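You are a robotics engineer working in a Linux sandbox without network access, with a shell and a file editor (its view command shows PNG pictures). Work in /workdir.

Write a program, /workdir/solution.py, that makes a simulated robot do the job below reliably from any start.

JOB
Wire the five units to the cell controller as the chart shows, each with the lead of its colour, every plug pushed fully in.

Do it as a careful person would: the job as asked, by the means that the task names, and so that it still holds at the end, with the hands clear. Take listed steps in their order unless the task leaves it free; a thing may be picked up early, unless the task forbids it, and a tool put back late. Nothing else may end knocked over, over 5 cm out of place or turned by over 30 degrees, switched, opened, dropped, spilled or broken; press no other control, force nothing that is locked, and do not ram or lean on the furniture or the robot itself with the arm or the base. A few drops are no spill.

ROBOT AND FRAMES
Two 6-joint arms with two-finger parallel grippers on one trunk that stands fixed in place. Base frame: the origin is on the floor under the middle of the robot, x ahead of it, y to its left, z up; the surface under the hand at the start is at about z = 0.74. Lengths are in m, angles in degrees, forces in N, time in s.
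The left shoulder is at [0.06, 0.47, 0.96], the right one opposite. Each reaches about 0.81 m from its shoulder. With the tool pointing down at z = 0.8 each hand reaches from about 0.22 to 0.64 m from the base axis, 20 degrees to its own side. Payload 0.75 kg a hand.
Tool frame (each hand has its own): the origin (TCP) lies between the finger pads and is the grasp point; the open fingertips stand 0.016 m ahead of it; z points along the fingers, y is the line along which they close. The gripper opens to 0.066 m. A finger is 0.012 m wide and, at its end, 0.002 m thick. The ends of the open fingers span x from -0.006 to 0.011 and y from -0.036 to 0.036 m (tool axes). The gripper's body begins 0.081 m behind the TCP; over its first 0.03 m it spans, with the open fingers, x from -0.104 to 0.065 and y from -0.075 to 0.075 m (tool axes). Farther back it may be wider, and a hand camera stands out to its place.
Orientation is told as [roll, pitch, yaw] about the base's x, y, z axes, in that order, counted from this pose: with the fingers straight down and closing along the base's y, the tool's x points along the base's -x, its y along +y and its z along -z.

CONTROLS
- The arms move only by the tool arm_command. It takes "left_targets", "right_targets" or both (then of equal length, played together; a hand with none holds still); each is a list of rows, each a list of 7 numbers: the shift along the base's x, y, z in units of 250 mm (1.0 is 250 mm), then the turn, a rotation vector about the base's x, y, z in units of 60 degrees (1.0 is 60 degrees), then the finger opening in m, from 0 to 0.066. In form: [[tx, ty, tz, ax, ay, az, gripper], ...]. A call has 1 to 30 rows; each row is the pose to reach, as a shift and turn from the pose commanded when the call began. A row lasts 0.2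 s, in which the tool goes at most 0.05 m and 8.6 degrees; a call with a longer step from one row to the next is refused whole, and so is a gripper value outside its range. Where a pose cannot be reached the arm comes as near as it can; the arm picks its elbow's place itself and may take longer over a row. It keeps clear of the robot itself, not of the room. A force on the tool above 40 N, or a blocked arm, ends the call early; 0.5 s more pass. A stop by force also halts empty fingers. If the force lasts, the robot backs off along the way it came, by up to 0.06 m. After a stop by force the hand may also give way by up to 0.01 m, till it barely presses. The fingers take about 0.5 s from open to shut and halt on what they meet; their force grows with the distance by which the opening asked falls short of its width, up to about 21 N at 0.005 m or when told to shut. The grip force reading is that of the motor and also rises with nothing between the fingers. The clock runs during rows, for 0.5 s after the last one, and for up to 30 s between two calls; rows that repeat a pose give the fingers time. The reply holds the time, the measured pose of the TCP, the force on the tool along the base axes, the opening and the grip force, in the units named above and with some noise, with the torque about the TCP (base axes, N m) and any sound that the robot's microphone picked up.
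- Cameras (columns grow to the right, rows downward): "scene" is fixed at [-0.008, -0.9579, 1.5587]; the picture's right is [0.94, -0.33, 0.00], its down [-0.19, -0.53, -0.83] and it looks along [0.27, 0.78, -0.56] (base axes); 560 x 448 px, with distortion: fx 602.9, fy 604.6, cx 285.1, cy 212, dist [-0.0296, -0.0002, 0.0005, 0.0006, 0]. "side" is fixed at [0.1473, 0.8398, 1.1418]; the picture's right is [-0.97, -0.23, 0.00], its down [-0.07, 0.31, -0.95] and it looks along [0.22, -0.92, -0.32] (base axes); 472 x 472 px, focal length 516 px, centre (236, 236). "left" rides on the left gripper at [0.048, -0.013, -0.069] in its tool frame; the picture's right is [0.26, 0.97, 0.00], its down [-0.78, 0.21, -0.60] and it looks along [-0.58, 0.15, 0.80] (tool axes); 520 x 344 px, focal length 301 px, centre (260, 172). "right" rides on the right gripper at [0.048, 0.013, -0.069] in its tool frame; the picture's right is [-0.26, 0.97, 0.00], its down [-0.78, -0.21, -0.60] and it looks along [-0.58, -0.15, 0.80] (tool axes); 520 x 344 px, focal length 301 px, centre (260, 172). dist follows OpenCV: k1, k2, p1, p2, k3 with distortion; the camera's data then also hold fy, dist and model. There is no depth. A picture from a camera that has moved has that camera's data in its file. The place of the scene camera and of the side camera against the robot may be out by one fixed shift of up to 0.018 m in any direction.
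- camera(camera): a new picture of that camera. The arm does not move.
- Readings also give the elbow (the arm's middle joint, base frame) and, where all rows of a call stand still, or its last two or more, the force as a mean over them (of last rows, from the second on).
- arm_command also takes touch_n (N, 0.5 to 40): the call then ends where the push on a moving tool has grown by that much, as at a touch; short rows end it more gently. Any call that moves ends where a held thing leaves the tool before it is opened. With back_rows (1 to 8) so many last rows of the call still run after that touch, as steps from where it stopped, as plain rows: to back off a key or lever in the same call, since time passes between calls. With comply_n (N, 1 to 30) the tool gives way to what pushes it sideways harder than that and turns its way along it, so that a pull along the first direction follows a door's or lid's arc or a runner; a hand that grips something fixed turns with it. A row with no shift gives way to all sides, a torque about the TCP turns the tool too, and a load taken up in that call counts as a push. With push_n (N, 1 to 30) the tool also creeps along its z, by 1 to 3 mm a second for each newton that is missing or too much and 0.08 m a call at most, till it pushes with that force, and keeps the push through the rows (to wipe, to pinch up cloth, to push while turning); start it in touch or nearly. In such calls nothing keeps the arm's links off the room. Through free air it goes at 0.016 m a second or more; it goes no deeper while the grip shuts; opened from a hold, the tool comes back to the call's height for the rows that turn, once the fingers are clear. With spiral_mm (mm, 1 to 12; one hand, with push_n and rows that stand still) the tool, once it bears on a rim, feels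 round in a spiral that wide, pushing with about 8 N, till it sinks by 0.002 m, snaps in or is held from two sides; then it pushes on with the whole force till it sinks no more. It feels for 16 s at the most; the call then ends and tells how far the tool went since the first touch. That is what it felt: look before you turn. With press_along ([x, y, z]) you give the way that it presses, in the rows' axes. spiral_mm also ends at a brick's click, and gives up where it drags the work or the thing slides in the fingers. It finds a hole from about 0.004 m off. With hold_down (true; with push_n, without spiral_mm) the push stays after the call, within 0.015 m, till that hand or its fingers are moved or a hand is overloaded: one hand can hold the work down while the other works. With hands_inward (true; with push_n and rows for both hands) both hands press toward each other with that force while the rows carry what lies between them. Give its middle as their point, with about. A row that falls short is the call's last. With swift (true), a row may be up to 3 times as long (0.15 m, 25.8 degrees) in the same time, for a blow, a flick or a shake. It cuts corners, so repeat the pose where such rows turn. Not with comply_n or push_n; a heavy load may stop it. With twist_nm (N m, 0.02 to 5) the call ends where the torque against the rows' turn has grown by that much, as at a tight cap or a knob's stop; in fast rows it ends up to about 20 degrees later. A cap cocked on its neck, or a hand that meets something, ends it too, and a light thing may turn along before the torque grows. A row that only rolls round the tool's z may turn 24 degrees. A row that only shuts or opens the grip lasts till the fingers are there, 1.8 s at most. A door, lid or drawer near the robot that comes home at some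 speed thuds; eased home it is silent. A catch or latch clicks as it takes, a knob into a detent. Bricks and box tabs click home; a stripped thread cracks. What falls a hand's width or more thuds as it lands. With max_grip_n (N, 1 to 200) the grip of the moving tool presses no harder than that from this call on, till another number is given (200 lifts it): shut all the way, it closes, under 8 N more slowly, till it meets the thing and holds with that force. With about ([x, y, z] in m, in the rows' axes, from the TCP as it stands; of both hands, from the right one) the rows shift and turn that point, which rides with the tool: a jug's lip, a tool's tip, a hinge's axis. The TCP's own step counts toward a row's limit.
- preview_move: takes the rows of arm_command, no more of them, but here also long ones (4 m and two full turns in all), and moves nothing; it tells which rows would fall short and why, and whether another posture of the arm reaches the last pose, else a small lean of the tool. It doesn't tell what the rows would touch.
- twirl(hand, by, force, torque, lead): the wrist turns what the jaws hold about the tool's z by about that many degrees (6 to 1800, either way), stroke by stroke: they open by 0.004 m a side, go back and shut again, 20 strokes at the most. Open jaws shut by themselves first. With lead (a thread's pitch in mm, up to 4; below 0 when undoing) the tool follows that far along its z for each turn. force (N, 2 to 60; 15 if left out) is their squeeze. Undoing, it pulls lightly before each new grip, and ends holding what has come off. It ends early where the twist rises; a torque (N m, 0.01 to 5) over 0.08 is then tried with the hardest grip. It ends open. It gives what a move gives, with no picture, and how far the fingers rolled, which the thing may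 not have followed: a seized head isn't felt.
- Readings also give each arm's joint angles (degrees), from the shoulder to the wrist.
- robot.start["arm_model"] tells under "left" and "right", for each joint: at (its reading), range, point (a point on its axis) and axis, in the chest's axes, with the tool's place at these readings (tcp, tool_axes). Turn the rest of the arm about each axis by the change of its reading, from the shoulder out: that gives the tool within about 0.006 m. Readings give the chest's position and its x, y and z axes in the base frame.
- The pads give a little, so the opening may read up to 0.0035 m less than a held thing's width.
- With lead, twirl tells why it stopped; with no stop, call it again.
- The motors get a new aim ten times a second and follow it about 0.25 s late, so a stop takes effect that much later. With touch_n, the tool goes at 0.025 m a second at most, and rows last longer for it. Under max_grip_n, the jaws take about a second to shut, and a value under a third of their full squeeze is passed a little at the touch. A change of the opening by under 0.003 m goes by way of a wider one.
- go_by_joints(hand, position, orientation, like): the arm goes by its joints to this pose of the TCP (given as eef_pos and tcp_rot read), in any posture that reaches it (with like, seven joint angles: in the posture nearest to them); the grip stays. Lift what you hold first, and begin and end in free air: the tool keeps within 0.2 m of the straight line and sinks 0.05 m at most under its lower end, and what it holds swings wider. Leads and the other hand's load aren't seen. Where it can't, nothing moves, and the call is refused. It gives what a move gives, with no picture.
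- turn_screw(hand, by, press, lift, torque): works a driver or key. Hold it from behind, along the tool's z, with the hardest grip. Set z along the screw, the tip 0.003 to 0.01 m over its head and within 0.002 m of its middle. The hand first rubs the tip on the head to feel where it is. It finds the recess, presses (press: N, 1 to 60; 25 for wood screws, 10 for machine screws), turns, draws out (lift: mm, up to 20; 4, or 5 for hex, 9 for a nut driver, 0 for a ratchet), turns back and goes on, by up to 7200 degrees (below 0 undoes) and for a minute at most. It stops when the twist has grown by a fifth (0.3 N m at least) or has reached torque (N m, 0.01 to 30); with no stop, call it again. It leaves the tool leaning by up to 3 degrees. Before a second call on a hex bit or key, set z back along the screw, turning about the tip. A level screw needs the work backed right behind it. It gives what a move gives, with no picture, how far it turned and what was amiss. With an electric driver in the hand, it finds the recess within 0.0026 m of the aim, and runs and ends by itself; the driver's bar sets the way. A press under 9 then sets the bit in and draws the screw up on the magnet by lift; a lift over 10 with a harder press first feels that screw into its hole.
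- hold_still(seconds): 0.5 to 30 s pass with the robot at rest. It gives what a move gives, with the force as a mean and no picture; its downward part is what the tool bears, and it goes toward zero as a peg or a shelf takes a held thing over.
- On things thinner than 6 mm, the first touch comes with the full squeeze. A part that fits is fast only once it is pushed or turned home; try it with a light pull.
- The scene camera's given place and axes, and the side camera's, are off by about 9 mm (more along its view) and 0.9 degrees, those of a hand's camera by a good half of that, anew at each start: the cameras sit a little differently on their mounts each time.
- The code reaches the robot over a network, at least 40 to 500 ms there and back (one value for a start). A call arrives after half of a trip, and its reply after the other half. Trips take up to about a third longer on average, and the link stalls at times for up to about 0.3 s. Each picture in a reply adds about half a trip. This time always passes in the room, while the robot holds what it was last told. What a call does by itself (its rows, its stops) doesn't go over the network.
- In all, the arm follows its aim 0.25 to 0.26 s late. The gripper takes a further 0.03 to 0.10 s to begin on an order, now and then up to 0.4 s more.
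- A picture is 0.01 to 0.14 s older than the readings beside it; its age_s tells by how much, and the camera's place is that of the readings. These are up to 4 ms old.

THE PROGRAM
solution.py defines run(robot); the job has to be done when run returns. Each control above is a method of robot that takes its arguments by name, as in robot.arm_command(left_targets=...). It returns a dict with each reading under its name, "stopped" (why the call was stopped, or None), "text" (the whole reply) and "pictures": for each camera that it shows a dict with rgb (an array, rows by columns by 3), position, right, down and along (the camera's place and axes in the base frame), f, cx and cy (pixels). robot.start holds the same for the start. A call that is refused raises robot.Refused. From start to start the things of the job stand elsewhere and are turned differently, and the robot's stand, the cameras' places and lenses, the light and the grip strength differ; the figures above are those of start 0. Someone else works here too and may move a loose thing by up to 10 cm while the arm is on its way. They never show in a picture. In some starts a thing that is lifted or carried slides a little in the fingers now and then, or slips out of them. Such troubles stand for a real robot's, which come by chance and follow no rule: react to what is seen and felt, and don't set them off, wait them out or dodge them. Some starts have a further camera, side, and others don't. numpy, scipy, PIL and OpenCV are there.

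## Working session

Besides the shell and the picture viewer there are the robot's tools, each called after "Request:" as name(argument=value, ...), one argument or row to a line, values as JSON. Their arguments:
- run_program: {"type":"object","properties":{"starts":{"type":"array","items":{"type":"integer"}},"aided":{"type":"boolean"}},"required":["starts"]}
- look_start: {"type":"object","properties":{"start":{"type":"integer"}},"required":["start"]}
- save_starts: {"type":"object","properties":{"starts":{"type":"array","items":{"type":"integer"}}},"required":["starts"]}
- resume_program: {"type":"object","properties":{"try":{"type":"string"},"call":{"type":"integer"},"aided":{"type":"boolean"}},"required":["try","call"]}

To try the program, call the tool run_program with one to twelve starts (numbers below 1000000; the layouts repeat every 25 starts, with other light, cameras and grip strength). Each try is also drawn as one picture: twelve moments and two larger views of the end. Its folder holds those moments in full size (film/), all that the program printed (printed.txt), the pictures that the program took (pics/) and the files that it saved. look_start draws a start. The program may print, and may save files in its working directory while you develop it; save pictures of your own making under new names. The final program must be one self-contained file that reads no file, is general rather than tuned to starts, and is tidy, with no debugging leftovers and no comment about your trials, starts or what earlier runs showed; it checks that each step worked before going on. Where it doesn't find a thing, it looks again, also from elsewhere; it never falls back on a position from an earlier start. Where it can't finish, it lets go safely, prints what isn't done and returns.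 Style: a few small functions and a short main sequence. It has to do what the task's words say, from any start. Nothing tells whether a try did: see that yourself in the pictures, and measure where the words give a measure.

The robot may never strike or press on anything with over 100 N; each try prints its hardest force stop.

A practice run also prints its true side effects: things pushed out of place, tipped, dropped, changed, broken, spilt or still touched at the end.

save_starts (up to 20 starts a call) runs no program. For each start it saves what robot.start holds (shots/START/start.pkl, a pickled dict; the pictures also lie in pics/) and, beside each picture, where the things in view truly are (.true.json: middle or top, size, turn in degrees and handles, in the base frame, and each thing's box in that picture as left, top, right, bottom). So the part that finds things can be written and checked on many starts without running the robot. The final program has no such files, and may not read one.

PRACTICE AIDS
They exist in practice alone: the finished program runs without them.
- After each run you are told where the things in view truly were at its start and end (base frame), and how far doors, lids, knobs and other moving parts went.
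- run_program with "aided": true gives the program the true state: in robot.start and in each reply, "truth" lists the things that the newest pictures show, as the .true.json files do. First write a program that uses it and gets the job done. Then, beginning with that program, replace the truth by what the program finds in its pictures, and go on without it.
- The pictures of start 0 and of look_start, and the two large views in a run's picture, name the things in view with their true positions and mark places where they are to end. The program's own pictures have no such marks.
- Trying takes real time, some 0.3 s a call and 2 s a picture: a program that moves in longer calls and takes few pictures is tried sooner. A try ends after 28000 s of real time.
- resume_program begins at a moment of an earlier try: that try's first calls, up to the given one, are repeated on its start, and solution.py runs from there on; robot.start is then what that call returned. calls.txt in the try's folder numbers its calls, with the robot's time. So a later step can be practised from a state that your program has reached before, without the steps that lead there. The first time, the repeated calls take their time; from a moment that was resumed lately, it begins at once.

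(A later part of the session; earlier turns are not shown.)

```bash
cd /workdir && cat src/g_job.py
```

```text
# ---------------------------------------------------------------- looking

# Places of the left hand's camera in the base frame; the right hand's are opposite.
HIGH_EYE, FRONT_EYE, CHART_EYE = (0.28, 0.25, 1.13), (0.28, 0.17, 1.0), (0.26, 0.12, 1.12)
SWEEP = [(-0.09, y) for y in (0.2, -0.2, 0.05, -0.33, 0.33, -0.05)]
SWEEP += [(x, y) for x in (-0.22, -0.03) for y in (0.08, -0.08, 0.3, -0.3)]
SOCKET_VIEWS = (0.27, 0.075, -0.075, -0.275)
# The opening of fingers that hold a plug: at least, and at most by its faces or by its edges.
LEAST_WIDTH, FLAT_WIDTH, EDGE_WIDTH = 0.012, 0.0158, 0.0208


class Loose:
    """A plug that was seen lying on the table; only a close look gives it the full score of 1."""

    def __init__(self, colour, plug, score, fresh=True):
        self.colour, self.plug, self.score, self.fresh = colour, plug, score, fresh


class Cell:
    """The two arms, what the chart asks for, and where the plugs and leads are."""

    def __init__(self, robot):
        self.sounds = []
        self.arms = [Arm(robot, name, self.sounds) for name in ("left", "right")]
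        self.wiring, self.order, self.ways = {}, None, {}
        self.loose, self.leads, self.drawn_out = [], [], set()
        # How well a sighting has to score, and the places where a close look found no plug.
        self.least_score, self.mistaken = 0.45, []
        # For each plugged socket: its plug's pose, how that was brought in, and how deep it is.
        self.filled, self.used, self.depths = {}, {}, {}
        # A socket is listed each time its plug was put aside, a step with it failed, or it was pushed again.
        self.moved, self.failed, self.pushed = [], [], []

    def empty(self, colour=None):
        """The sockets that still want a plug, from left to right."""
        sockets = [name for name in self.wiring if name not in self.filled and colour in (None, self.wiring[name])]
        return sorted(sockets, key=lambda name: -SOCKETS[name])

    def not_home(self):
        """How many plugs sit loosely in their sockets: each snaps as it goes home and pops as it comes out."""
        return len(self.filled) - self.sounds.count("snap") + self.sounds.count("pop")

    def doubtful(self):
        """The sockets whose plugs should get another push, the likeliest to stand out first."""
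        depths = {name: self.depths[name] + 0.002 * self.pushed.count(name) for name in self.filled}
        enough = PIN_LENGTH + 0.001 if self.not_home() > 0 else HOME_DEPTH
        return sorted((name for name in depths if depths[name] < enough), key=depths.get)

    def ends(self):
        """The loose plug for each empty socket; a lead's left plug goes to its left socket."""
        items = sorted(self.loose, key=lambda item: -item.plug[1, 3])
        return {socket: item for colour in COLOURS
                for socket, item in zip(self.empty(colour), [item for item in items if item.colour == colour])}

    def nearer_arm(self, y):
        return self.arms[0 if y + self.arms[0].state[1] > 0 else 1]

    def look(self, arm):
        """A picture from an arm's camera, which also updates that arm's calibration."""
        view = arm.view()
        for plug in self.filled.values():
            hide_plug(view, plug)
        arm.locate(view, [name for name in SOCKETS if name not in self.filled])
        return view

    def ways_into(self, socket):
        """Each arm and grasp that can plug this socket, as (cost, arm, pitch, roll)."""
        if socket not in self.ways:
            ways = [(*best_roll(arm, socket, pitch), arm, pitch) for arm in self.arms for pitch in PITCHES]
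            self.ways[socket] = [(cost, arm, pitch, roll) for cost, roll, arm, pitch in ways if cost < np.inf]
        return self.ways[socket]

    def best_way(self, plug, socket):
        """The easiest way to bring a lying plug straight into a socket."""
        ways = [(cost + pick_cost(arm, plug, pitch, self.filled), arm, pitch, roll)
                for cost, arm, pitch, roll in self.ways_into(socket)]
        return min(ways, key=lambda way: way[0])


def travel(arm, goal, last=(0, 0, 0)):
    """Go to a pose by way of the free room in front of the equipment, ending with the given step."""
    ends = [arm.tool(), shifted(goal, -np.array(last))]
    start, end = (shifted(end, (min(-0.075 - end[0, 3], 0), 0, max(0.085 - end[2, 3], 0))) for end in ends)
    if not arm.move(start, *arm.way_round(start, end), end, ends[1], goal, pace=0.04):
        raise Trouble("the arm was stopped on its way")


def look_from(arm, eye, target, above):
    arm.opening = WIDE
    travel(arm, aimed(arm, eye, np.array(target), above))


def raise_arm(arm):
    """Bring an arm high up on its own side, unless it is there."""
    if norm(arm.in_base(arm.tool() @ arm.mount) * (1, arm.side, 1) - HIGH_EYE) > 0.04:
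        look_from(arm, HIGH_EYE, (-0.09, 0.2 * arm.side, 0), 14 * DEG)


def make_room(cell, arm):
    raise_arm(cell.arms[arm is cell.arms[0]])


def sockets_agree(view, count, reach):
    """Whether so many sockets, of both the units and the controller, show just where they are expected."""
    seen = {name for name in SOCKETS if find_socket(view, name, reach) is not None}
    return bool(len(seen) >= count and seen & set(UNITS) and seen & set(PORTS))


def first_fit(arm, y):
    """Calibrate an arm afresh from a view of the sockets near y; True if it worked."""
    arm.state, arm.cover = FIRST_GUESS.copy(), np.diag(FIRST_DOUBT ** 2)
    look_from(arm, FRONT_EYE, (0, y, SOCKET_HEIGHT), 17 * DEG)
    view = arm.view()
    x, y, yaw = guess_bench(view)
    for dx, dy in block([0, 0.025, -0.025], [0, 0.025, -0.025, 0.05, -0.05], [0])[:, :2]:
        arm.state = FIRST_GUESS + np.r_[x + dx, y + dy, 0, yaw, np.zeros(12)]
        arm.cover, arm.looked_from = np.diag(FIRST_DOUBT ** 2), arm.tool()
        arm.locate(view, SOCKETS)
        if sockets_agree(view, 5, 0.001):
            return True
    return False


def find_equipment(arm):
    """Calibrate an arm from near by, and go on in short steps up to its high place."""
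    for y in (0.1, 0.02, 0.16, -0.05, 0.06, 0.22):
        if first_fit(arm, y * arm.side):
            agreed = 0
            for share in (1 / 4, 1 / 3, 1 / 2, 1):
                high = aimed(arm, HIGH_EYE, np.array([-0.03, 0.2 * arm.side, 0]), 14 * DEG)
                arm.move(shifted(arm.tool(), share * gap(high, arm.tool())))
                view = arm.view()
                arm.locate(view, SOCKETS)
                agreed += sockets_agree(view, 3, 0.002)
            if agreed >= 2:
                return
    raise Trouble("the equipment was not found")


def read_chart(cell):
    """Look at the chart, with either hand and turning to its middle, till all its lines are plain."""
    target = (0.2, -cell.arms[0].state[1], 0.13)
    for arm in cell.arms[::-1] * 3:
        make_room(cell, arm)
        look_from(arm, CHART_EYE, target, 17 * DEG)
        view = arm.view()
        sheet = find_chart(view)
        wiring = chart_wiring(view, sheet)
        if wiring:
            return wiring
        target = apply(sheet, (0, 0, 0.145))
    raise Trouble("the chart could not be read")


def note_plugs(cell, view):
    """Keep the loose plugs and the leads that a picture shows."""
    def trust(item):
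        shows = sample(view.clear, view.pixels(apply(item.plug, PLUG_PARTS[0]))).min() > 0.99
        return item.score + (0.15 if item.fresh else -0.4 * shows)

    for colour in COLOURS:
        cell.leads.append((colour, lead_points(view, colour)))
        known = [item for item in cell.loose if item.colour == colour]
        cell.loose = [item for item in cell.loose if item.colour != colour]
        for plug, score in lying_plugs(view, colour, cell.least_score) if cell.empty(colour) else []:
            score -= 0.12 * sum(norm(gap(other, plug)[:3]) < 0.015 for other in cell.mistaken)
            same = [item for item in known if norm(gap(item.plug, plug)[:3]) < 0.02]
            if score > cell.least_score and not any(item.fresh and item.score > score for item in same):
                known = [item for item in known if item not in same] + [Loose(colour, plug, score)]
        cell.loose += sorted(known, key=trust, reverse=True)[:len(cell.empty(colour))]


def look_over(cell, x, y):
    arm = cell.nearer_arm(y)
    make_room(cell, arm)
    look_from(arm, HIGH_EYE, (x, y, 0), 14 * DEG)
    view = cell.look(arm)
    note_plugs(cell, view)
    return view


def next_job(cell):
    """Look over the table till the plug that is to be moved next has just been seen."""
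    sweep, cell.leads = list(SWEEP), []
    for item in cell.loose:
        item.fresh = item.score == 1
    for _ in range(2 * len(SWEEP)):
        if len(cell.loose) < len(cell.empty()) and sweep:
            look_over(cell, *sweep.pop(0))
            continue
        ends = cell.ends()
        if not ends:
            break
        least = min(cell.failed.count(name) // 6 for name in ends)
        plugs = {name: item.plug for name, item in ends.items() if cell.failed.count(name) // 6 == least}
        cell.order = cell.order or lead_order(cell.wiring, plugs)
        socket, stop = next_move(cell.wiring, cell.order, plugs, cell.moved)
        if ends[socket].fresh:
            return ends[socket], socket, stop
        cell.loose.remove(ends[socket])
        look_over(cell, *plugs[socket][:2, 3])
    cell.least_score = max(cell.least_score - 0.05, 0.3)
    raise Trouble("no loose plug was found")


def see_lying(cell, view, colour, guess, reach):
    """Measure a lying plug anew, from close by."""
    plug, fit = track_lying(view, colour, guess, reach)
    if fit < 0.52:
        cell.mistaken.append(guess)
        raise Trouble(f"the {colour} plug is not where it was")
    return plug


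def see_held(cell, arm, colour):
    """Measure how the plug sits in the fingers, leaving out a roll between them; gives the picture."""
    def track(roll):
        guess = arm.tool() @ arm.held @ pose(turn=(roll, 0, 0))
        plug, fit = track_plug(view, colour, guess, HELD_DOUBT, (0.005, 0, 0.005, 0, 15 * DEG, 0))
        return plug @ pose(turn=(-roll, 0, 0)), fit

    if not LEAST_WIDTH < arm.width < EDGE_WIDTH:
        raise Trouble(f"the {colour} plug is not held")
    view = cell.look(arm)
    view.clear[:] = 1
    rolls = [0] if arm.width < FLAT_WIDTH else np.radians([12, -12, 23, -23, 34, -34, 45])
    plug, fit = max(map(track, rolls), key=lambda item: item[1])
    if fit < 0.45:
        raise Trouble(f"the {colour} plug sits badly in the fingers")
    arm.held = inv(arm.tool()) @ plug
    return view


def see_seated(cell, view, socket):
    """Note how deep a socket's plug is in, or that the socket is empty."""
    if find_socket(view, socket, 0.004) is not None:
        del cell.filled[socket]
        return
    guess = seat(socket, cell.used[socket][2])
    plug, fit = track_plug(view, cell.wiring[socket], guess, SEATED_DOUBT, (0.008, 0, 0, 30 * DEG, 0, 0))
    cell.depths[socket] = np.clip(tip_in(socket, plug)[0], 0.002, PIN_LENGTH) if fit > 0.5 else 0.008


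def check_sockets(cell):
    """Look at every plugged socket, to find those whose plug has come out or stands out."""
    for y in SOCKET_VIEWS:
        sockets = [name for name in cell.filled if y == min(SOCKET_VIEWS, key=lambda at: abs(at - SOCKETS[name]))]
        if sockets:
            arm = cell.nearer_arm(y)
            make_room(cell, arm)
            look_from(arm, FRONT_EYE, (0, y, SOCKET_HEIGHT), 17 * DEG)
            view = arm.show_plugs(cell.look(arm))
            for name in sockets:
                see_seated(cell, view, name)


# ---------------------------------------------------------------- handling

# For one attempt after the other: where the shut fingers come down over a plug, where they
# then grip it, and their opening on the way there. A snug one passes inside a lead beside the plug.
GRASPS = [((0, 0, 0.017), (0, 0, 0), OPEN), ((0, 0.004, 0.016), (0, 0, 0.003), SNUG),
          ((0, 0, 0.024), (0, 0, 0.0035), OPEN), ((0, -0.004, 0.015), (-0.006, 0, 0.003), SNUG),
          ((0, 0, 0.014), (0.002, 0, 0.0035), OPEN)]
AIM_SHIFTS = [(0, 0), (0, 0.0012), (0, -0.0012), (0.0012, 0), (-0.0012, 0), (0, 0.0024)]
PUSHES = [(0.008, 6), (0.010, 9), (0.0115, 12), (0.0125, 15), (0.0135, 17)]
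HOME_DEPTH, LOOSE_DEPTH, TAUT_SPAN, MOST_STEPS = 0.0087, 0.0075, 0.40, 60


def move_plug(arm, *plugs, **how):
    """Carry the held plug through these poses."""
    return arm.move(*[plug @ inv(arm.held) for plug in plugs], **how)


def close_on(arm, plug, hand):
    """Come down on a plug and shut the fingers, which line it up between them."""
    for height in (0.006, 0.0, 0.0):
        if height or norm(gap(hand, arm.tool())[:3]) > 0.0018:
            arm.move(shifted(hand, (0, 0, height)), pace=0.006)
    held = inv(arm.tool()) @ plug
    arm.held = pose(held[:3, 3] * (1, 0, 1), (0, np.arctan2(-held[2, 0], held[0, 0]), 0))
    arm.grip(0.0)


def let_go(arm, opening=NARROW):
    arm.move(arm.tool(), push=0)
    arm.grip(opening)
    arm.held = None
    arm.move(arm.tool() @ CLEAR_OF_PLUG, pace=0.012)


def approach(cell, arm, item, pitch):
    """Bring the open hand over a lying plug, and measure the plug from there."""
    make_room(cell, arm)
    cell.loose.remove(item)
    arm.opening = OPEN
    travel(arm, item.plug @ grasp(pitch) @ pose((0.012, 0, -0.055)), (0, 0, -0.015))
    view = cell.look(arm)
    plug = upright(see_lying(cell, view, item.colour, item.plug, 0.012))
    if dip_of(plug) > dip_of(item.plug) + 14 * DEG:
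        cell.loose.append(Loose(item.colour, plug, 1))
        raise Trouble(f"the {item.colour} plug hangs nose down")
    if not right_way_round(view, item.colour, plug):
        cell.loose.append(Loose(item.colour, levelled(end_for_end(plug)), 1))
        raise Trouble(f"the {item.colour} plug lies the other way round")
    return plug


def caught_lead(cell, arm, colour, strict):
    """Whether another lead has come up with the held plug: on top of it, or staying beside it as the hand moves."""
    def leads_seen(*zones):
        view = arm.show_plugs(see_held(cell, arm, colour))
        return [leads_at(view, colour, arm.tool() @ arm.held, zone) for zone in zones]

    top, beside = leads_seen(ON_TOP, BESIDE)
    for step in ((0, 0.025, 0.02), (0, -0.05, 0.005)):
        if top.mean() > 0.1 or beside.mean() < 0.05 or not strict:
            return top.mean() > 0.1
        arm.move(shifted(arm.tool(), step))
        beside = np.minimum(beside, *leads_seen(BESIDE))
    return beside.mean() > 0.05


def pick(cell, arm, item, pitch, attempt):
    """Take a lying plug up, and no other lead with it.

    The fingers come down shut and open just over the plug, which parts the leads
    above it, and the plug is drawn back from under those on its pin before it is lifted.
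    """
    over, shift, opening = GRASPS[attempt % len(GRASPS)]
    plug = approach(cell, arm, item, pitch)
    arm.grip(0.001)
    arm.move(plug @ pose(over) @ pose((0, 0, plug[2, 3] - PLUG_HALF)) @ grasp(pitch), pace=0.01)
    arm.grip(OPEN)
    seen = see_lying(cell, cell.look(arm), item.colour, plug, 0.006)
    plug, on_edge = upright(seen), abs(seen[2, 1]) > 0.15
    hand = plug @ pose(shift) @ grasp(pitch)
    if opening == SNUG and not on_edge:
        arm.move(shifted(hand, (0, 0, 0.012)), pace=0.006)
        arm.grip(opening)
    close_on(arm, plug, hand)
    if not LEAST_WIDTH < arm.width < (EDGE_WIDTH if on_edge else FLAT_WIDTH):
        let_go(arm, OPEN)
        raise Trouble(f"the {item.colour} plug could not be gripped")
    move_plug(arm, plug @ pose((-0.016, 0, 0.002)), plug @ pose((-0.016, 0, 0.035)), pace=0.012)
    if caught_lead(cell, arm, item.colour, attempt < 5):
        lay_down(cell, arm, item.colour, levelled(plug) @ pose((0, 0.012 * (-1) ** attempt, 0)))
        raise Trouble(f"another lead was caught with the {item.colour} plug")


def draw_out(cell, arm, colour, y):
    """Before a loose lead is first carried over others toward y, lift it till nearly taut.

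    That draws it from under any lead that lies on it, which it would otherwise wrap and drag along.
    """
    start = (arm.tool() @ arm.held)[1, 3]
    mates = [item.plug for item in cell.loose if item.colour == colour]
    others = [item.plug[1, 3] for item in cell.loose if item.colour != colour] + [SOCKETS[name] for name in cell.filled]
    due = min((cell.wiring[name] for name in cell.empty()), key=cell.order.index) == colour
    if due and mates and colour not in cell.drawn_out and any(min(start, y) < at < max(start, y) for at in others):
        cell.drawn_out.add(colour)
        for at in start + arm.side * np.arange(0, 0.3, 0.03):
            height = np.sqrt(max(TAUT_SPAN ** 2 - norm(mates[0][:2, 3] - (STOP_X, at)) ** 2, 0.01))
            top = flat_pose(STOP_X, at, height, 0) @ inv(arm.held)
            if arm.strain(top) < TOO_HARD:
                travel(arm, top)
                return


def pull_back(cell, item):
    """Draw a plug that can't be gripped back over the table by its lead, which also turns its pin ahead."""
    view = look_over(cell, *item.plug[:2, 3])
    others = np.vstack([lead_points(view, colour) for colour in COLOURS if colour != item.colour])
    ways = [(np.inf, None, None)]
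    spots, scores = follow_lead(view, item.colour, item.plug, 26)
    for index, spot in enumerate(spots[5:], 5):
        crowd = (max(0.02 - norm(others[:, :2] - spot[:2, 3], axis=1).min(initial=1), 0) / 0.005) ** 2
        doubt = 15 * (scores[index] < 0.5) + index / 5
        ways += [(pick_cost(arm, spot, 0, cell.filled) + crowd + doubt, arm, spot) for arm in cell.arms]
    cost, arm, spot = min(ways, key=lambda way: way[0])
    if cost > 3 * TOO_HARD:
        raise Trouble(f"the {item.colour} lead is out of reach")
    back = np.clip(arm.in_base(spot)[0] - BODY_FRONT - 0.06, 0, 0.14)
    goal = flat_pose(spot[0, 3] - back, spot[1, 3] - 0.05 * spot[1, 0], PLUG_HALF, 0)
    make_room(cell, arm)
    arm.opening = PINCH
    travel(arm, shifted(spot @ grasp(0), (0, 0, 0.012)), (0, 0, -0.03))
    arm.move(shifted(spot @ grasp(0), (0, 0, -0.0018)), pace=0.004)
    arm.move(arm.tool(), push=0)
    arm.grip(0.0)
    start, end = (shifted(at @ grasp(0), (0, 0, 0.012)) for at in (spot, goal))
    arm.move(start, *arm.way_round(start, end), end, goal @ grasp(0), pace=0.012)
    let_go(arm, PINCH)


def lay_down(cell, arm, colour, spot):
    """Lower the held plug onto the table and let go."""
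    for height in (0.008, 0.0005):
        move_plug(arm, shifted(spot, (0, 0, height)), pace=0.008)
    let_go(arm)
    cell.loose.append(Loose(colour, spot, 0.5, fresh=False))


def set_down(cell, arm, colour, spot):
    """Carry the held plug to a spot on the table and lay it down."""
    travel(arm, shifted(spot, (0, 0, 0.03)) @ inv(arm.held), (0, 0, -0.015))
    see_held(cell, arm, colour)
    lay_down(cell, arm, colour, spot)


def lay_anew(cell, colour):
    """Lift a loose lead by one plug till it hangs clear of all others, and lay it down on top of them."""
    def aloft(x, y, height):
        share = min(height / 0.5, 1)
        return flat_pose(x, y, height, -25 * DEG * share * arm.side) @ pose(turn=(0, -55 * DEG * share, 0))

    ends = [item for item in cell.loose if item.colour == colour]
    arm = cell.nearer_arm(np.mean([item.plug[1, 3] for item in ends]))
    inner, outer = sorted(ends, key=lambda item: item.plug[1, 3] * arm.side)
    ways = [(pick_cost(arm, item.plug, pitch, {}) + (item is outer), item, pitch) for item in ends for pitch in PITCHES]
    cost, item, pitch = min(ways, key=lambda way: way[0])
    if cost > TOO_HARD:
        return
    near, far = inner.plug[1, 3], outer.plug[1, 3]
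    pick(cell, arm, item, pitch, 0)
    cell.loose = [other for other in cell.loose if other not in ends]
    move_plug(arm, aloft(-0.15, far, 0.3), aloft(-0.1, far, 0.58), aloft(-0.03, far, 0.53), pace=0.018)
    arm.send([arm.command] * 15)
    move_plug(arm, aloft(-0.22, far, 0.32), aloft(-0.22, near, 0.22), aloft(-0.11, near, 0.05), pace=0.012)
    see_held(cell, arm, colour)
    lay_down(cell, arm, colour, flat_pose(-0.1, near, PLUG_HALF, 0))


def crossing_pairs(cell):
    """The pairs of loose leads that touch, found by following each lead from its plugs."""
    paths = {}
    for colour in COLOURS:
        plugs = [item.plug for item in cell.loose if item.colour == colour]
        view = look_over(cell, *np.mean([apply(plug, (-0.08, 0, 0)) for plug in plugs], 0)[:2])
        paths[colour] = [spot[:2, 3] for plug in plugs for spot in (plug, *follow_lead(view, colour, plug, 38)[0])]
    return [(one, other) for one, other in combinations(paths, 2)
            if KDTree(paths[one]).query(paths[other])[0].min() < 0.005]


def untangle(cell):
    """Leads that cross may be linked, and would pull each other out: lay one of each pair anew."""
    next_job(cell)
    pairs = crossing_pairs(cell)
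    while pairs:
        colour = max(cell.order, key=lambda name: sum(name in pair for pair in pairs))
        pairs = [pair for pair in pairs if colour not in pair]
        lay_anew(cell, colour)


def free_spot(cell, arm, item, pitch, socket, y):
    """A free place near y that this arm reaches and from which the plug can be brought into the socket."""
    plugs = [other.plug for other in cell.loose if other is not item]
    taken = np.vstack([points for colour, points in cell.leads if colour != item.colour]
                      + [apply(plug, PLUG_PARTS[0]) for plug in plugs])
    fences = [plug[1, 3] for plug in plugs] + [SOCKETS[name] for name in cell.empty(item.colour) if name != socket]
    leads = KDTree(taken[:, :2])
    taker = min(cell.ways_into(socket), key=lambda way: way[0])[1]

    def rough_cost(spot):
        x, to = spot[:2, 3]
        room = (abs(apply(inv(spot), taken)[:, :2]) - (0.028, 0.018)).max(1).min(initial=1)
        crosses = leads.query(np.linspace(item.plug[:2, 3], (x, to), 30))[0].min() < 0.004
        return ((max(0.012 - room, 0) / 0.008) ** 2 + 3 * crosses + arm.stretch(spot) + taker.stretch(spot)
                + sum(lane_cost(spot, name) for name in cell.wiring if name != socket)
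                + 3 * sum(min(y, to) < fence < max(y, to) for fence in fences)
                + ((to - y) / 0.05) ** 2 + ((x - item.plug[0, 3]) / 0.15) ** 2 + (yaw_of(spot) / (40 * DEG)) ** 2)

    grid = block(np.arange(-0.21, -0.08, 0.02), y + np.arange(-0.14, 0.145, 0.014), np.radians([-25, 0, 25]))
    spots = [flat_pose(x, to, PLUG_HALF, yaw) for x, to, yaw in grid]
    spots = sorted((spot for spot in spots if arm.in_base(spot)[0] > BODY_FRONT + 0.09), key=rough_cost)[:16]
    return min(spots, key=lambda spot: rough_cost(spot) + pick_cost(arm, spot, pitch, cell.filled)
               + cell.best_way(spot, socket)[0])


def put_aside(cell, item, socket, y):
    """Move a plug to a free place near y."""
    goal = flat_pose(STOP_X, y, PLUG_HALF, 0)
    ways = [(pick_cost(arm, item.plug, pitch, cell.filled) + arm.stretch(goal), arm, pitch)
            for arm in cell.arms for pitch in (*PITCHES, *STEEP_PITCHES)]
    cost, arm, pitch = min(ways, key=lambda way: way[0])
    if cost == np.inf:
        pull_back(cell, item)
        raise Trouble(f"the {item.colour} plug was out of reach")
    make_room(cell, arm)
    look_from(arm, HIGH_EYE, goal[:3, 3], 14 * DEG)
    view = cell.look(arm)
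    cell.leads += [(colour, lead_points(view, colour)) for colour in COLOURS]
    spot = free_spot(cell, arm, item, pitch, socket, y)
    pick(cell, arm, item, pitch, cell.failed.count(socket))
    draw_out(cell, arm, item.colour, y)
    set_down(cell, arm, item.colour, spot)
    cell.moved.append(socket)


def enter(cell, arm, socket, roll, aim):
    """Line the held plug up by sight and feel for the hole; True if the pin went in."""
    def step(depth, above=0.0, push=None):
        plug = shifted(seat(socket, roll, depth), (0, aim[0], aim[1] + above))
        move_plug(arm, plug, pace=0.006 if push is None else 0.002, push=push)
        return tip_in(socket, arm.tool() @ arm.held)

    colour = cell.wiring[socket]
    step(-0.018, 0.003)
    see_held(cell, arm, colour)
    step(-0.011, 0.0015)
    step(-0.006, 0.0005)
    see_held(cell, arm, colour)
    if norm(step(-0.002)[1:] - aim) < 0.0012:
        step(0.005, push=3)
        see_held(cell, arm, colour)
        if tip_in(socket, arm.tool() @ arm.held)[0] > 0.0026:
            return True
    step(-0.012)
    step(-0.028, 0.005)
    return False


def push_home(cell, arm, socket, roll):
    """Push harder step by step till the plug has snapped in and the push is firm, and let go."""
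    before = cell.not_home()
    for index, (goal, push) in enumerate(PUSHES):
        snapped = cell.not_home() < max(before, 1) and index > 0
        if snapped and norm(arm.force) > 27:
            break
        if not move_plug(arm, seat(socket, roll, goal), pace=0.002, push=push) or snapped:
            break
    let_go(arm)
    cell.depths[socket] = PIN_LENGTH if cell.not_home() < max(before, 1) else 0.004


def plug_in(cell, arm, socket, pitch, roll):
    """Bring the held plug before its socket, into it and home; False if it is still in the hand."""
    travel(arm, shifted(seat(socket, roll, -0.04), (0, 0, 0.008)) @ inv(arm.held), (0.015, 0, -0.008))
    see_held(cell, arm, cell.wiring[socket])
    if clearance(seat(socket, roll) @ inv(arm.held), EQUIPMENT) < 0:
        return False
    if not any(enter(cell, arm, socket, roll, aim) for aim in AIM_SHIFTS):
        return False
    cell.filled[socket], cell.used[socket], cell.depths[socket] = seat(socket, roll), (arm, pitch, roll), 0.0
    push_home(cell, arm, socket, roll)
    return True


def push_again(cell, socket):
    """Grip a plug that may stand out of its socket, and push it home."""
    cell.pushed.append(socket)
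    arm, pitch, roll = cell.used[socket]
    make_room(cell, arm)
    arm.opening = NARROW
    travel(arm, seat(socket, roll) @ grasp(pitch) @ CLEAR_OF_PLUG, (0.008, 0, -0.012))
    see_seated(cell, arm.show_plugs(cell.look(arm)), socket)
    if socket in cell.filled:
        plug = seat(socket, roll, cell.depths[socket])
        close_on(arm, plug, plug @ grasp(pitch))
        push_home(cell, arm, socket, roll)


def wire_one(cell):
    """Take one loose plug into its socket, or a step toward that."""
    item, socket, stop = next_job(cell)
    cost, arm, pitch, roll = cell.best_way(item.plug, socket)
    try:
        if cell.failed.count(socket) % 6 == 3:
            pull_back(cell, item)
            raise Trouble(f"the {item.colour} plug had to be moved by its lead")
        if stop is not None or cost > TOO_HARD:
            put_aside(cell, item, socket, (item.plug[1, 3] + SOCKETS[socket]) / 2 if stop is None else stop)
            return
        pick(cell, arm, item, pitch, cell.failed.count(socket))
        draw_out(cell, arm, item.colour, SOCKETS[socket])
        if not plug_in(cell, arm, socket, pitch, roll):
            set_down(cell, arm, item.colour, free_spot(cell, arm, item, pitch, socket, SOCKETS[socket]))
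            raise Trouble(f"the {item.colour} plug did not go into {socket}")
    except Trouble:
        cell.failed.append(socket)
        raise


def recover(cell):
    """Lay down what a hand still holds, and open it."""
    for arm in cell.arms:
        if arm.held is not None and arm.width > 0.008:
            plug = shifted(arm.tool() @ arm.held, (-0.02, 0, 0))
            spot = flat_pose(min(plug[0, 3], -0.1), plug[1, 3], PLUG_HALF, yaw_of(plug))
            move_plug(arm, plug, shifted(spot, (0, 0, 0.035)), shifted(spot, (0, 0, 0.002)), pace=0.008)
        if arm.held is not None:
            let_go(arm, OPEN)


def wire_all(cell):
    """Plug one socket after the other; look at them all after any pop, and when nothing is left to do."""
    pops_checked, all_checked = 0, False
    for _ in range(MOST_STEPS):
        try:
            if cell.sounds.count("pop") > pops_checked or not (cell.doubtful() or cell.empty() or all_checked):
                pops_checked = cell.sounds.count("pop")
                check_sockets(cell)
                all_checked = True
            elif cell.doubtful():
                all_checked = False
                push_again(cell, cell.doubtful()[0])
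            elif cell.empty():
                all_checked = False
                wire_one(cell)
            else:
                break
        except FAULTS as trouble:
            print("Trying again:", trouble)
            recover(cell)
    unwired = cell.empty() + [name for name in cell.filled if cell.depths[name] < LOOSE_DEPTH]
    if unwired:
        raise Trouble(f"no plug is fully in at {', '.join(unwired)}")


def run(robot):
    cell = Cell(robot)
    try:
        for arm in cell.arms:
            make_room(cell, arm)
            find_equipment(arm)
        cell.wiring = read_chart(cell)
        untangle(cell)
        wire_all(cell)
    except FAULTS as trouble:
        print("Not done:", trouble)
    for arm in cell.arms:
        with suppress(*FAULTS):
            raise_arm(arm)
```

```bash
cd /workdir && cat src/a_geom.py src/f_plan.py
```

```text
"""Wire five units to the cell controller as the chart shows.

All places are in the bench frame: its origin lies on the table under the middle
of the controller's front face, x points into that face, y to the left and z up.
Each arm learns where it stands in that frame from its own hand camera.
"""
from contextlib import suppress
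from copy import copy
from functools import lru_cache
from itertools import combinations, permutations

import cv2
import numpy as np
from numpy.linalg import inv, norm
from scipy.ndimage import gaussian_filter1d
from scipy.spatial import KDTree
from scipy.spatial.transform import Rotation

MM = 0.001
DEG = np.pi / 180

# The equipment: middle and half width of each box, and the sockets from left to right.
UNITS = {"SUPPLY": 0.320, "STOP": 0.215, "DOOR": -0.200, "LAMP": -0.275, "HORN": -0.350}
PORTS = {"24 V": 0.125, "IN 1": 0.075, "IN 2": 0.025,
         "OUT 1": -0.025, "OUT 2": -0.075, "OUT 3": -0.125}
SOCKETS = {**UNITS, **PORTS}
ON_DARK = {*PORTS, "STOP"}
BOXES = [(0.320, 0.0446), (0.215, 0.0323), (0.0, 0.1493),
         (-0.200, 0.0323), (-0.275, 0.0323), (-0.350, 0.0323)]
BOX_FOOT, BOX_TOP, BOX_FRONT, BOX_BACK = 0.0054, 0.0731, 0.0012, 0.0698
SOCKET_HEIGHT, HOLE_RADIUS, RING_RADIUS = 0.0417, 0.0033, 0.0074

# A plug, in its own frame: x points along the pin.
PLUG_HALF, PLUG_ROUNDING = 0.0075, 0.0033
PIN_TIP, PLUG_FRONT, PLUG_REAR, BOOT_END = 0.024, 0.014, -0.0151, -0.024
PIN_LENGTH = PIN_TIP - PLUG_FRONT
# The sheen on its rim makes a black plug look this much smaller.
BLACK_SIZE = np.diag([0.985, 0.97, 0.97, 1])

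# A finger's outline from the hand camera, in the tool frame and from its pad outward.
FINGER = np.array([[17.9, 21.2, -30], [8.4, 1.85, 16], [7.5, 0, 16],
                   [-1.3, -0.1, 15.8], [-21.9, 5.6, -40]]) * MM

COLOURS = {"red": (1, -0.8, -0.2), "yellow": (0.3, 0.7, -1), "green": (-0.9, 1, -0.1),
           "blue": (-0.2, -0.8, 1), "black": (-1 / 3, -1 / 3, -1 / 3)}
HUES = {"red": 0, "yellow": 45, "green": 140, "blue": 220}


class Trouble(Exception):
    """A step did not work."""


# A fit to a picture that shows nothing of its model ends in one of the other errors.
FAULTS = (Trouble, ValueError, IndexError, cv2.error)


# ---------------------------------------------------------------- geometry

def pose(place=(0, 0, 0), turn=(0, 0, 0)):
    """The 4 x 4 pose with this place and this rotation vector."""
    matrix = np.eye(4)
    matrix[:3, :3] = cv2.Rodrigues(np.array(turn, float))[0]
    matrix[:3, 3] = place
    return matrix


def flat_pose(x, y, z, yaw):
    return pose((x, y, z), (0, 0, yaw))


def yaw_of(frame):
    return np.arctan2(frame[1, 0], frame[0, 0])


def apply(frame, points):
    return np.asarray(points) @ frame[:3, :3].T + frame[:3, 3]


def gap(goal, start):
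    """Shift and rotation vector that lead from one pose to another."""
    turn = Rotation.from_matrix(goal[:3, :3] @ start[:3, :3].T).as_rotvec()
    return np.r_[goal[:3, 3] - start[:3, 3], turn]


def shifted(frame, step):
    """The pose moved by a shift and turned about its own origin, along the outer axes."""
    moved = pose(frame[:3, 3] + step[:3], step[3:] if len(step) > 3 else (0, 0, 0))
    moved[:3, :3] = moved[:3, :3] @ frame[:3, :3]
    return moved


def circle(x, radius, count=16):
    angles = np.linspace(0, 2 * np.pi, count, endpoint=False)
    return np.c_[np.full(count, x), radius * np.cos(angles), radius * np.sin(angles)]


def line_marks(start, end, count):
    """Points along a line, each with the line's direction."""
    start, end = np.array(start), np.array(end)
    points = start + np.linspace(0.1, 0.9, count)[:, None] * (end - start)
    return np.c_[points, np.tile((end - start) / norm(end - start), (count, 1))]


def block(xs, ys, zs):
    return np.stack(np.meshgrid(xs, ys, zs, indexing="ij"), -1).reshape(-1, 3)


def plug_parts():
    """Points on the rounded body and on the boot of a plug."""
    ball = np.vstack([circle(np.sin(a), np.cos(a), 12) for a in np.linspace(-1.5, 1.5, 9) + 0.02])
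    core = np.where(ball > 0, (PLUG_FRONT, PLUG_HALF, PLUG_HALF), (PLUG_REAR, -PLUG_HALF, -PLUG_HALF))
    body = core + PLUG_ROUNDING * (ball - np.where(ball > 0, 1, -1))
    return body, np.vstack([circle(PLUG_REAR, 0.0044), circle(BOOT_END, 0.0029)])


PLUG_PARTS = plug_parts()
ON_TOP = block(np.linspace(-0.012, 0.011, 12), np.linspace(-0.005, 0.005, 6), [PLUG_HALF])
BESIDE = block(np.linspace(-0.015, -0.003, 7), [-0.0095, 0.0095], np.linspace(-0.006, 0.002, 5))
FAR_DOUBT = (0.004, 0.004, 0.0005, DEG, DEG, 8 * DEG)
LYING_DOUBT = (0.002, 0.002, 0.0005, DEG, DEG, 3 * DEG)
TILTED_DOUBT = (0.002, 0.002, 0.0012, 8 * DEG, 5 * DEG, 4 * DEG)
HELD_DOUBT = (0.0015, 0.0007, 0.0015, 1.5 * DEG, 3 * DEG, 1.5 * DEG)
SEATED_DOUBT = (0.005, 0.0005, 0.0005, 10 * DEG, 2 * DEG, 2 * DEG)


# ---------------------------------------------------------------- planning

SNUG, PINCH, NARROW, OPEN, WIDE = 0.0175, 0.02, 0.026, 0.032, 0.066
PITCHES = np.array([17, 24, 30, 36]) * DEG
ROLLS = np.array([0, 10, -10, 20, -20, 30, -30]) * DEG
STEEP_PITCHES = np.array([-22, -10, 0, 10]) * DEG
EASY_PITCH, TOO_HARD = 24 * DEG, 8
# Down at the table, a hand's camera has to stay so far ahead in the base frame to clear the robot's body.
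BODY_FRONT = 0.23
EQUIPMENT = [((0, -0.39, 0), (0.3, 0.37, BOX_TOP)), ((0.012, -0.39, 0), (0.3, 0.37, 0.1))]
CLEAR_OF_PLUG = pose((0.008, 0, -0.035))


def grasp(pitch):
    """The tool's pose in a lying plug's frame, leaning back from the pin by pitch."""
    tool = pose(turn=(0, -pitch, 0)) @ FINGERS_DOWN
    tips = apply(tool, FINGER[[1, 3]])
    return shifted(tool, np.array([0.003 - tips[:, 0].mean(), 0, 0.0018 - PLUG_HALF - tips[:, 2].min()]))


def seat(socket, roll=0.0, depth=PIN_LENGTH):
    """The pose of a plug whose pin is so deep in a socket."""
    return pose(socket_place(socket) + (depth - PIN_TIP, 0, 0), (roll, 0, 0))


def tip_in(socket, plug):
    """Where a plug's tip is from the mouth of a socket: its depth, and its miss to the left and up."""
    return apply(plug, (PIN_TIP, 0, 0)) - socket_place(socket)


def room_of(socket):
    """The box that a plug in this socket takes up."""
    return socket_place(socket) - (0.045, 0.008, 0.008), socket_place(socket) + 0.008


def hand_points():
    """Points on the open fingers and on the underside of the gripper's body."""
    points = [block(np.linspace(-0.104, 0.065, 5), np.linspace(-0.075, 0.075, 5), [-0.081])]
    for back in np.linspace(0, 0.096, 13):
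        xs, ys = (-0.0013 - 0.37 * back, 0.0084 + 0.21 * back), OPEN / 2 + np.array([0, 0.002 + 0.42 * back])
        points.append(block(xs, np.r_[ys, ys.mean(), -ys, -ys.mean()], [0.016 - back]))
    return np.vstack(points)


def clearance(tool, boxes):
    """The least distance of the open hand from these boxes."""
    points = apply(tool, hand_points())
    return min(np.maximum(low - points, points - high).max(1).min() for low, high in boxes)


def pick_cost(arm, plug, pitch, filled):
    tool = plug @ grasp(pitch)
    room = clearance(tool, EQUIPMENT + [room_of(socket) for socket in filled])
    if room < 0.003:
        return np.inf
    behind = BODY_FRONT - arm.in_base(tool @ CLEAR_OF_PLUG @ arm.mount)[0]
    tight = (max(0.007 - room, 0) / 0.003) ** 2 + (max(behind + 0.01, 0) / 0.008) ** 2
    return arm.strain(tool) + tight + ((pitch - EASY_PITCH) / (15 * DEG)) ** 2


def best_roll(arm, socket, pitch):
    """The easiest roll about the pin for plugging in, as (cost, roll)."""
    return min((arm.strain(seat(socket, roll) @ grasp(pitch)) + (roll / (25 * DEG)) ** 2, roll) for roll in ROLLS)


def aimed(arm, eye, target, above):
    """The tool's pose with its camera at eye (base frame), seeing the target so far above the picture's middle."""
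    eye = apply(inv(flat_pose(*arm.state[:4])), np.multiply(eye, (1, arm.side, 1)))
    along = (target - eye) / norm(target - eye)
    down = np.cross(along, (0, 1, 0)) / np.hypot(along[0], along[2])
    turn = Rotation.from_matrix(np.c_[np.cross(down, along), down, along]).as_rotvec()
    return pose(eye, turn) @ pose(turn=(-above, 0, 0)) @ inv(arm.mount)


# ---------------------------------------------------------------- order of work
#
# A carried plug takes its lead over all the leads that it passes. Two leads
# that have each passed over the other are hooked, and pull each other out.

LONGEST_SPAN, STOP_X = 0.33, -0.17


def lane_cost(plug, socket):
    """How badly a lying plug would be covered by a plug in this socket and by its lead."""
    x, y = plug[0, 3], plug[1, 3] - SOCKETS[socket]
    under_lead = min(max((0.035 - abs(y)) / 0.023, 0), 1) * min(max((x + 0.18) / 0.08, 0), 1)
    under_plug = x - 0.015 * plug[0, 0] > -0.066 and abs(y - 0.015 * plug[1, 0]) < 0.046
    return 2 * under_lead + 6 * under_plug


def places_of(wiring, plugs):
    """The y of the plug for each socket, given those that still lie on the table."""
    return {name: plugs[name][1, 3] if name in plugs else SOCKETS[name] for name in wiring}


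def passed(places, socket, y):
    """The sockets whose plugs are passed when this socket's plug is carried sideways to y."""
    low, high = sorted((places[socket], y))
    return [name for name, place in places.items() if low < place < high]


def next_move(wiring, order, plugs, moved):
    """The socket whose plug is moved next, and the y near which it is laid down; None to plug it in.

    plugs holds the lying plug for each empty socket, and moved lists those that were put aside so far.
    """
    places = places_of(wiring, plugs)
    way = {name: abs(places[name] - SOCKETS[name]) for name in wiring}
    mate = {name: other for name in wiring for other in wiring if other != name and wiring[other] == wiring[name]}
    colour = min((wiring[name] for name in plugs), key=order.index)
    own = [name for name in plugs if wiring[name] == colour]

    def stop(name):
        """Just past the socket of the lead's other plug, and past any plug there that has to come the other way."""
        side = np.sign(SOCKETS[name] - SOCKETS[mate[name]])
        past = [side * places[other] + 0.03 for other in plugs if name in own and other not in own
                and side * (places[other] - SOCKETS[other]) > 0 and abs(places[other] - SOCKETS[mate[name]]) < 0.11]
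        return side * max([side * SOCKETS[mate[name]] + 0.06] + past)

    def trails(name):
        return mate[name] in plugs and mate[name] in passed(places, name, SOCKETS[name])

    def drags(name):
        return mate[name] in plugs and abs(SOCKETS[name] - places[mate[name]]) > LONGEST_SPAN

    def free(name):
        crossed = passed(places, name, SOCKETS[name])
        crossed += passed(places, mate[name], stop(mate[name])) if trails(name) else []
        return way[name] < 0.2 and not drags(name) and all(way[other] < 0.1 for other in set(crossed) - {mate[name]})

    def step(socket, waiting):
        for name, needed in ((mate[socket], trails(socket)), (socket, drags(socket))):
            if needed and moved.count(name) < 3:
                return name, stop(name)
        for name in plugs:
            if name != socket and lane_cost(plugs[name], socket) > 1 + 2 * moved.count(name):
                ready = name not in waiting and (name in own or free(name))
                return step(name, waiting + [socket]) if ready else (name, places[name])
        return socket, None

    def rank(name):
        return trails(name), drags(name), way[name]

    # Plugs that this lead would cover go in first, if their own way is short and free.
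    ys = [y for name in own for y in (places[name], SOCKETS[name])]
    early = [name for name in plugs if name not in own and min(ys) - 0.03 < places[name] < max(ys) + 0.03]
    return step(min([*filter(free, early)] or own, key=rank), [])


def lead_order(wiring, plugs):
    """The order of the leads that hooks them least and needs few stops."""
    def tangle(order):
        lying, moved, over, cost = dict(plugs), [], set(), 0
        while lying:
            socket, stop = next_move(wiring, order, lying, moved)
            places, colour, y = places_of(wiring, lying), wiring[socket], SOCKETS[socket] if stop is None else stop
            over |= {(colour, wiring[name]) for name in passed(places, socket, y)}
            cost += abs(y - places[socket]) * sum((other, colour) in over for upper, other in over if upper == colour)
            del lying[socket]
            if stop is not None:
                lying[socket] = flat_pose(STOP_X, stop, PLUG_HALF, 0)
                moved.append(socket)
        return cost + 0.1 * len(moved)

    return min(permutations(COLOURS), key=tangle)
```

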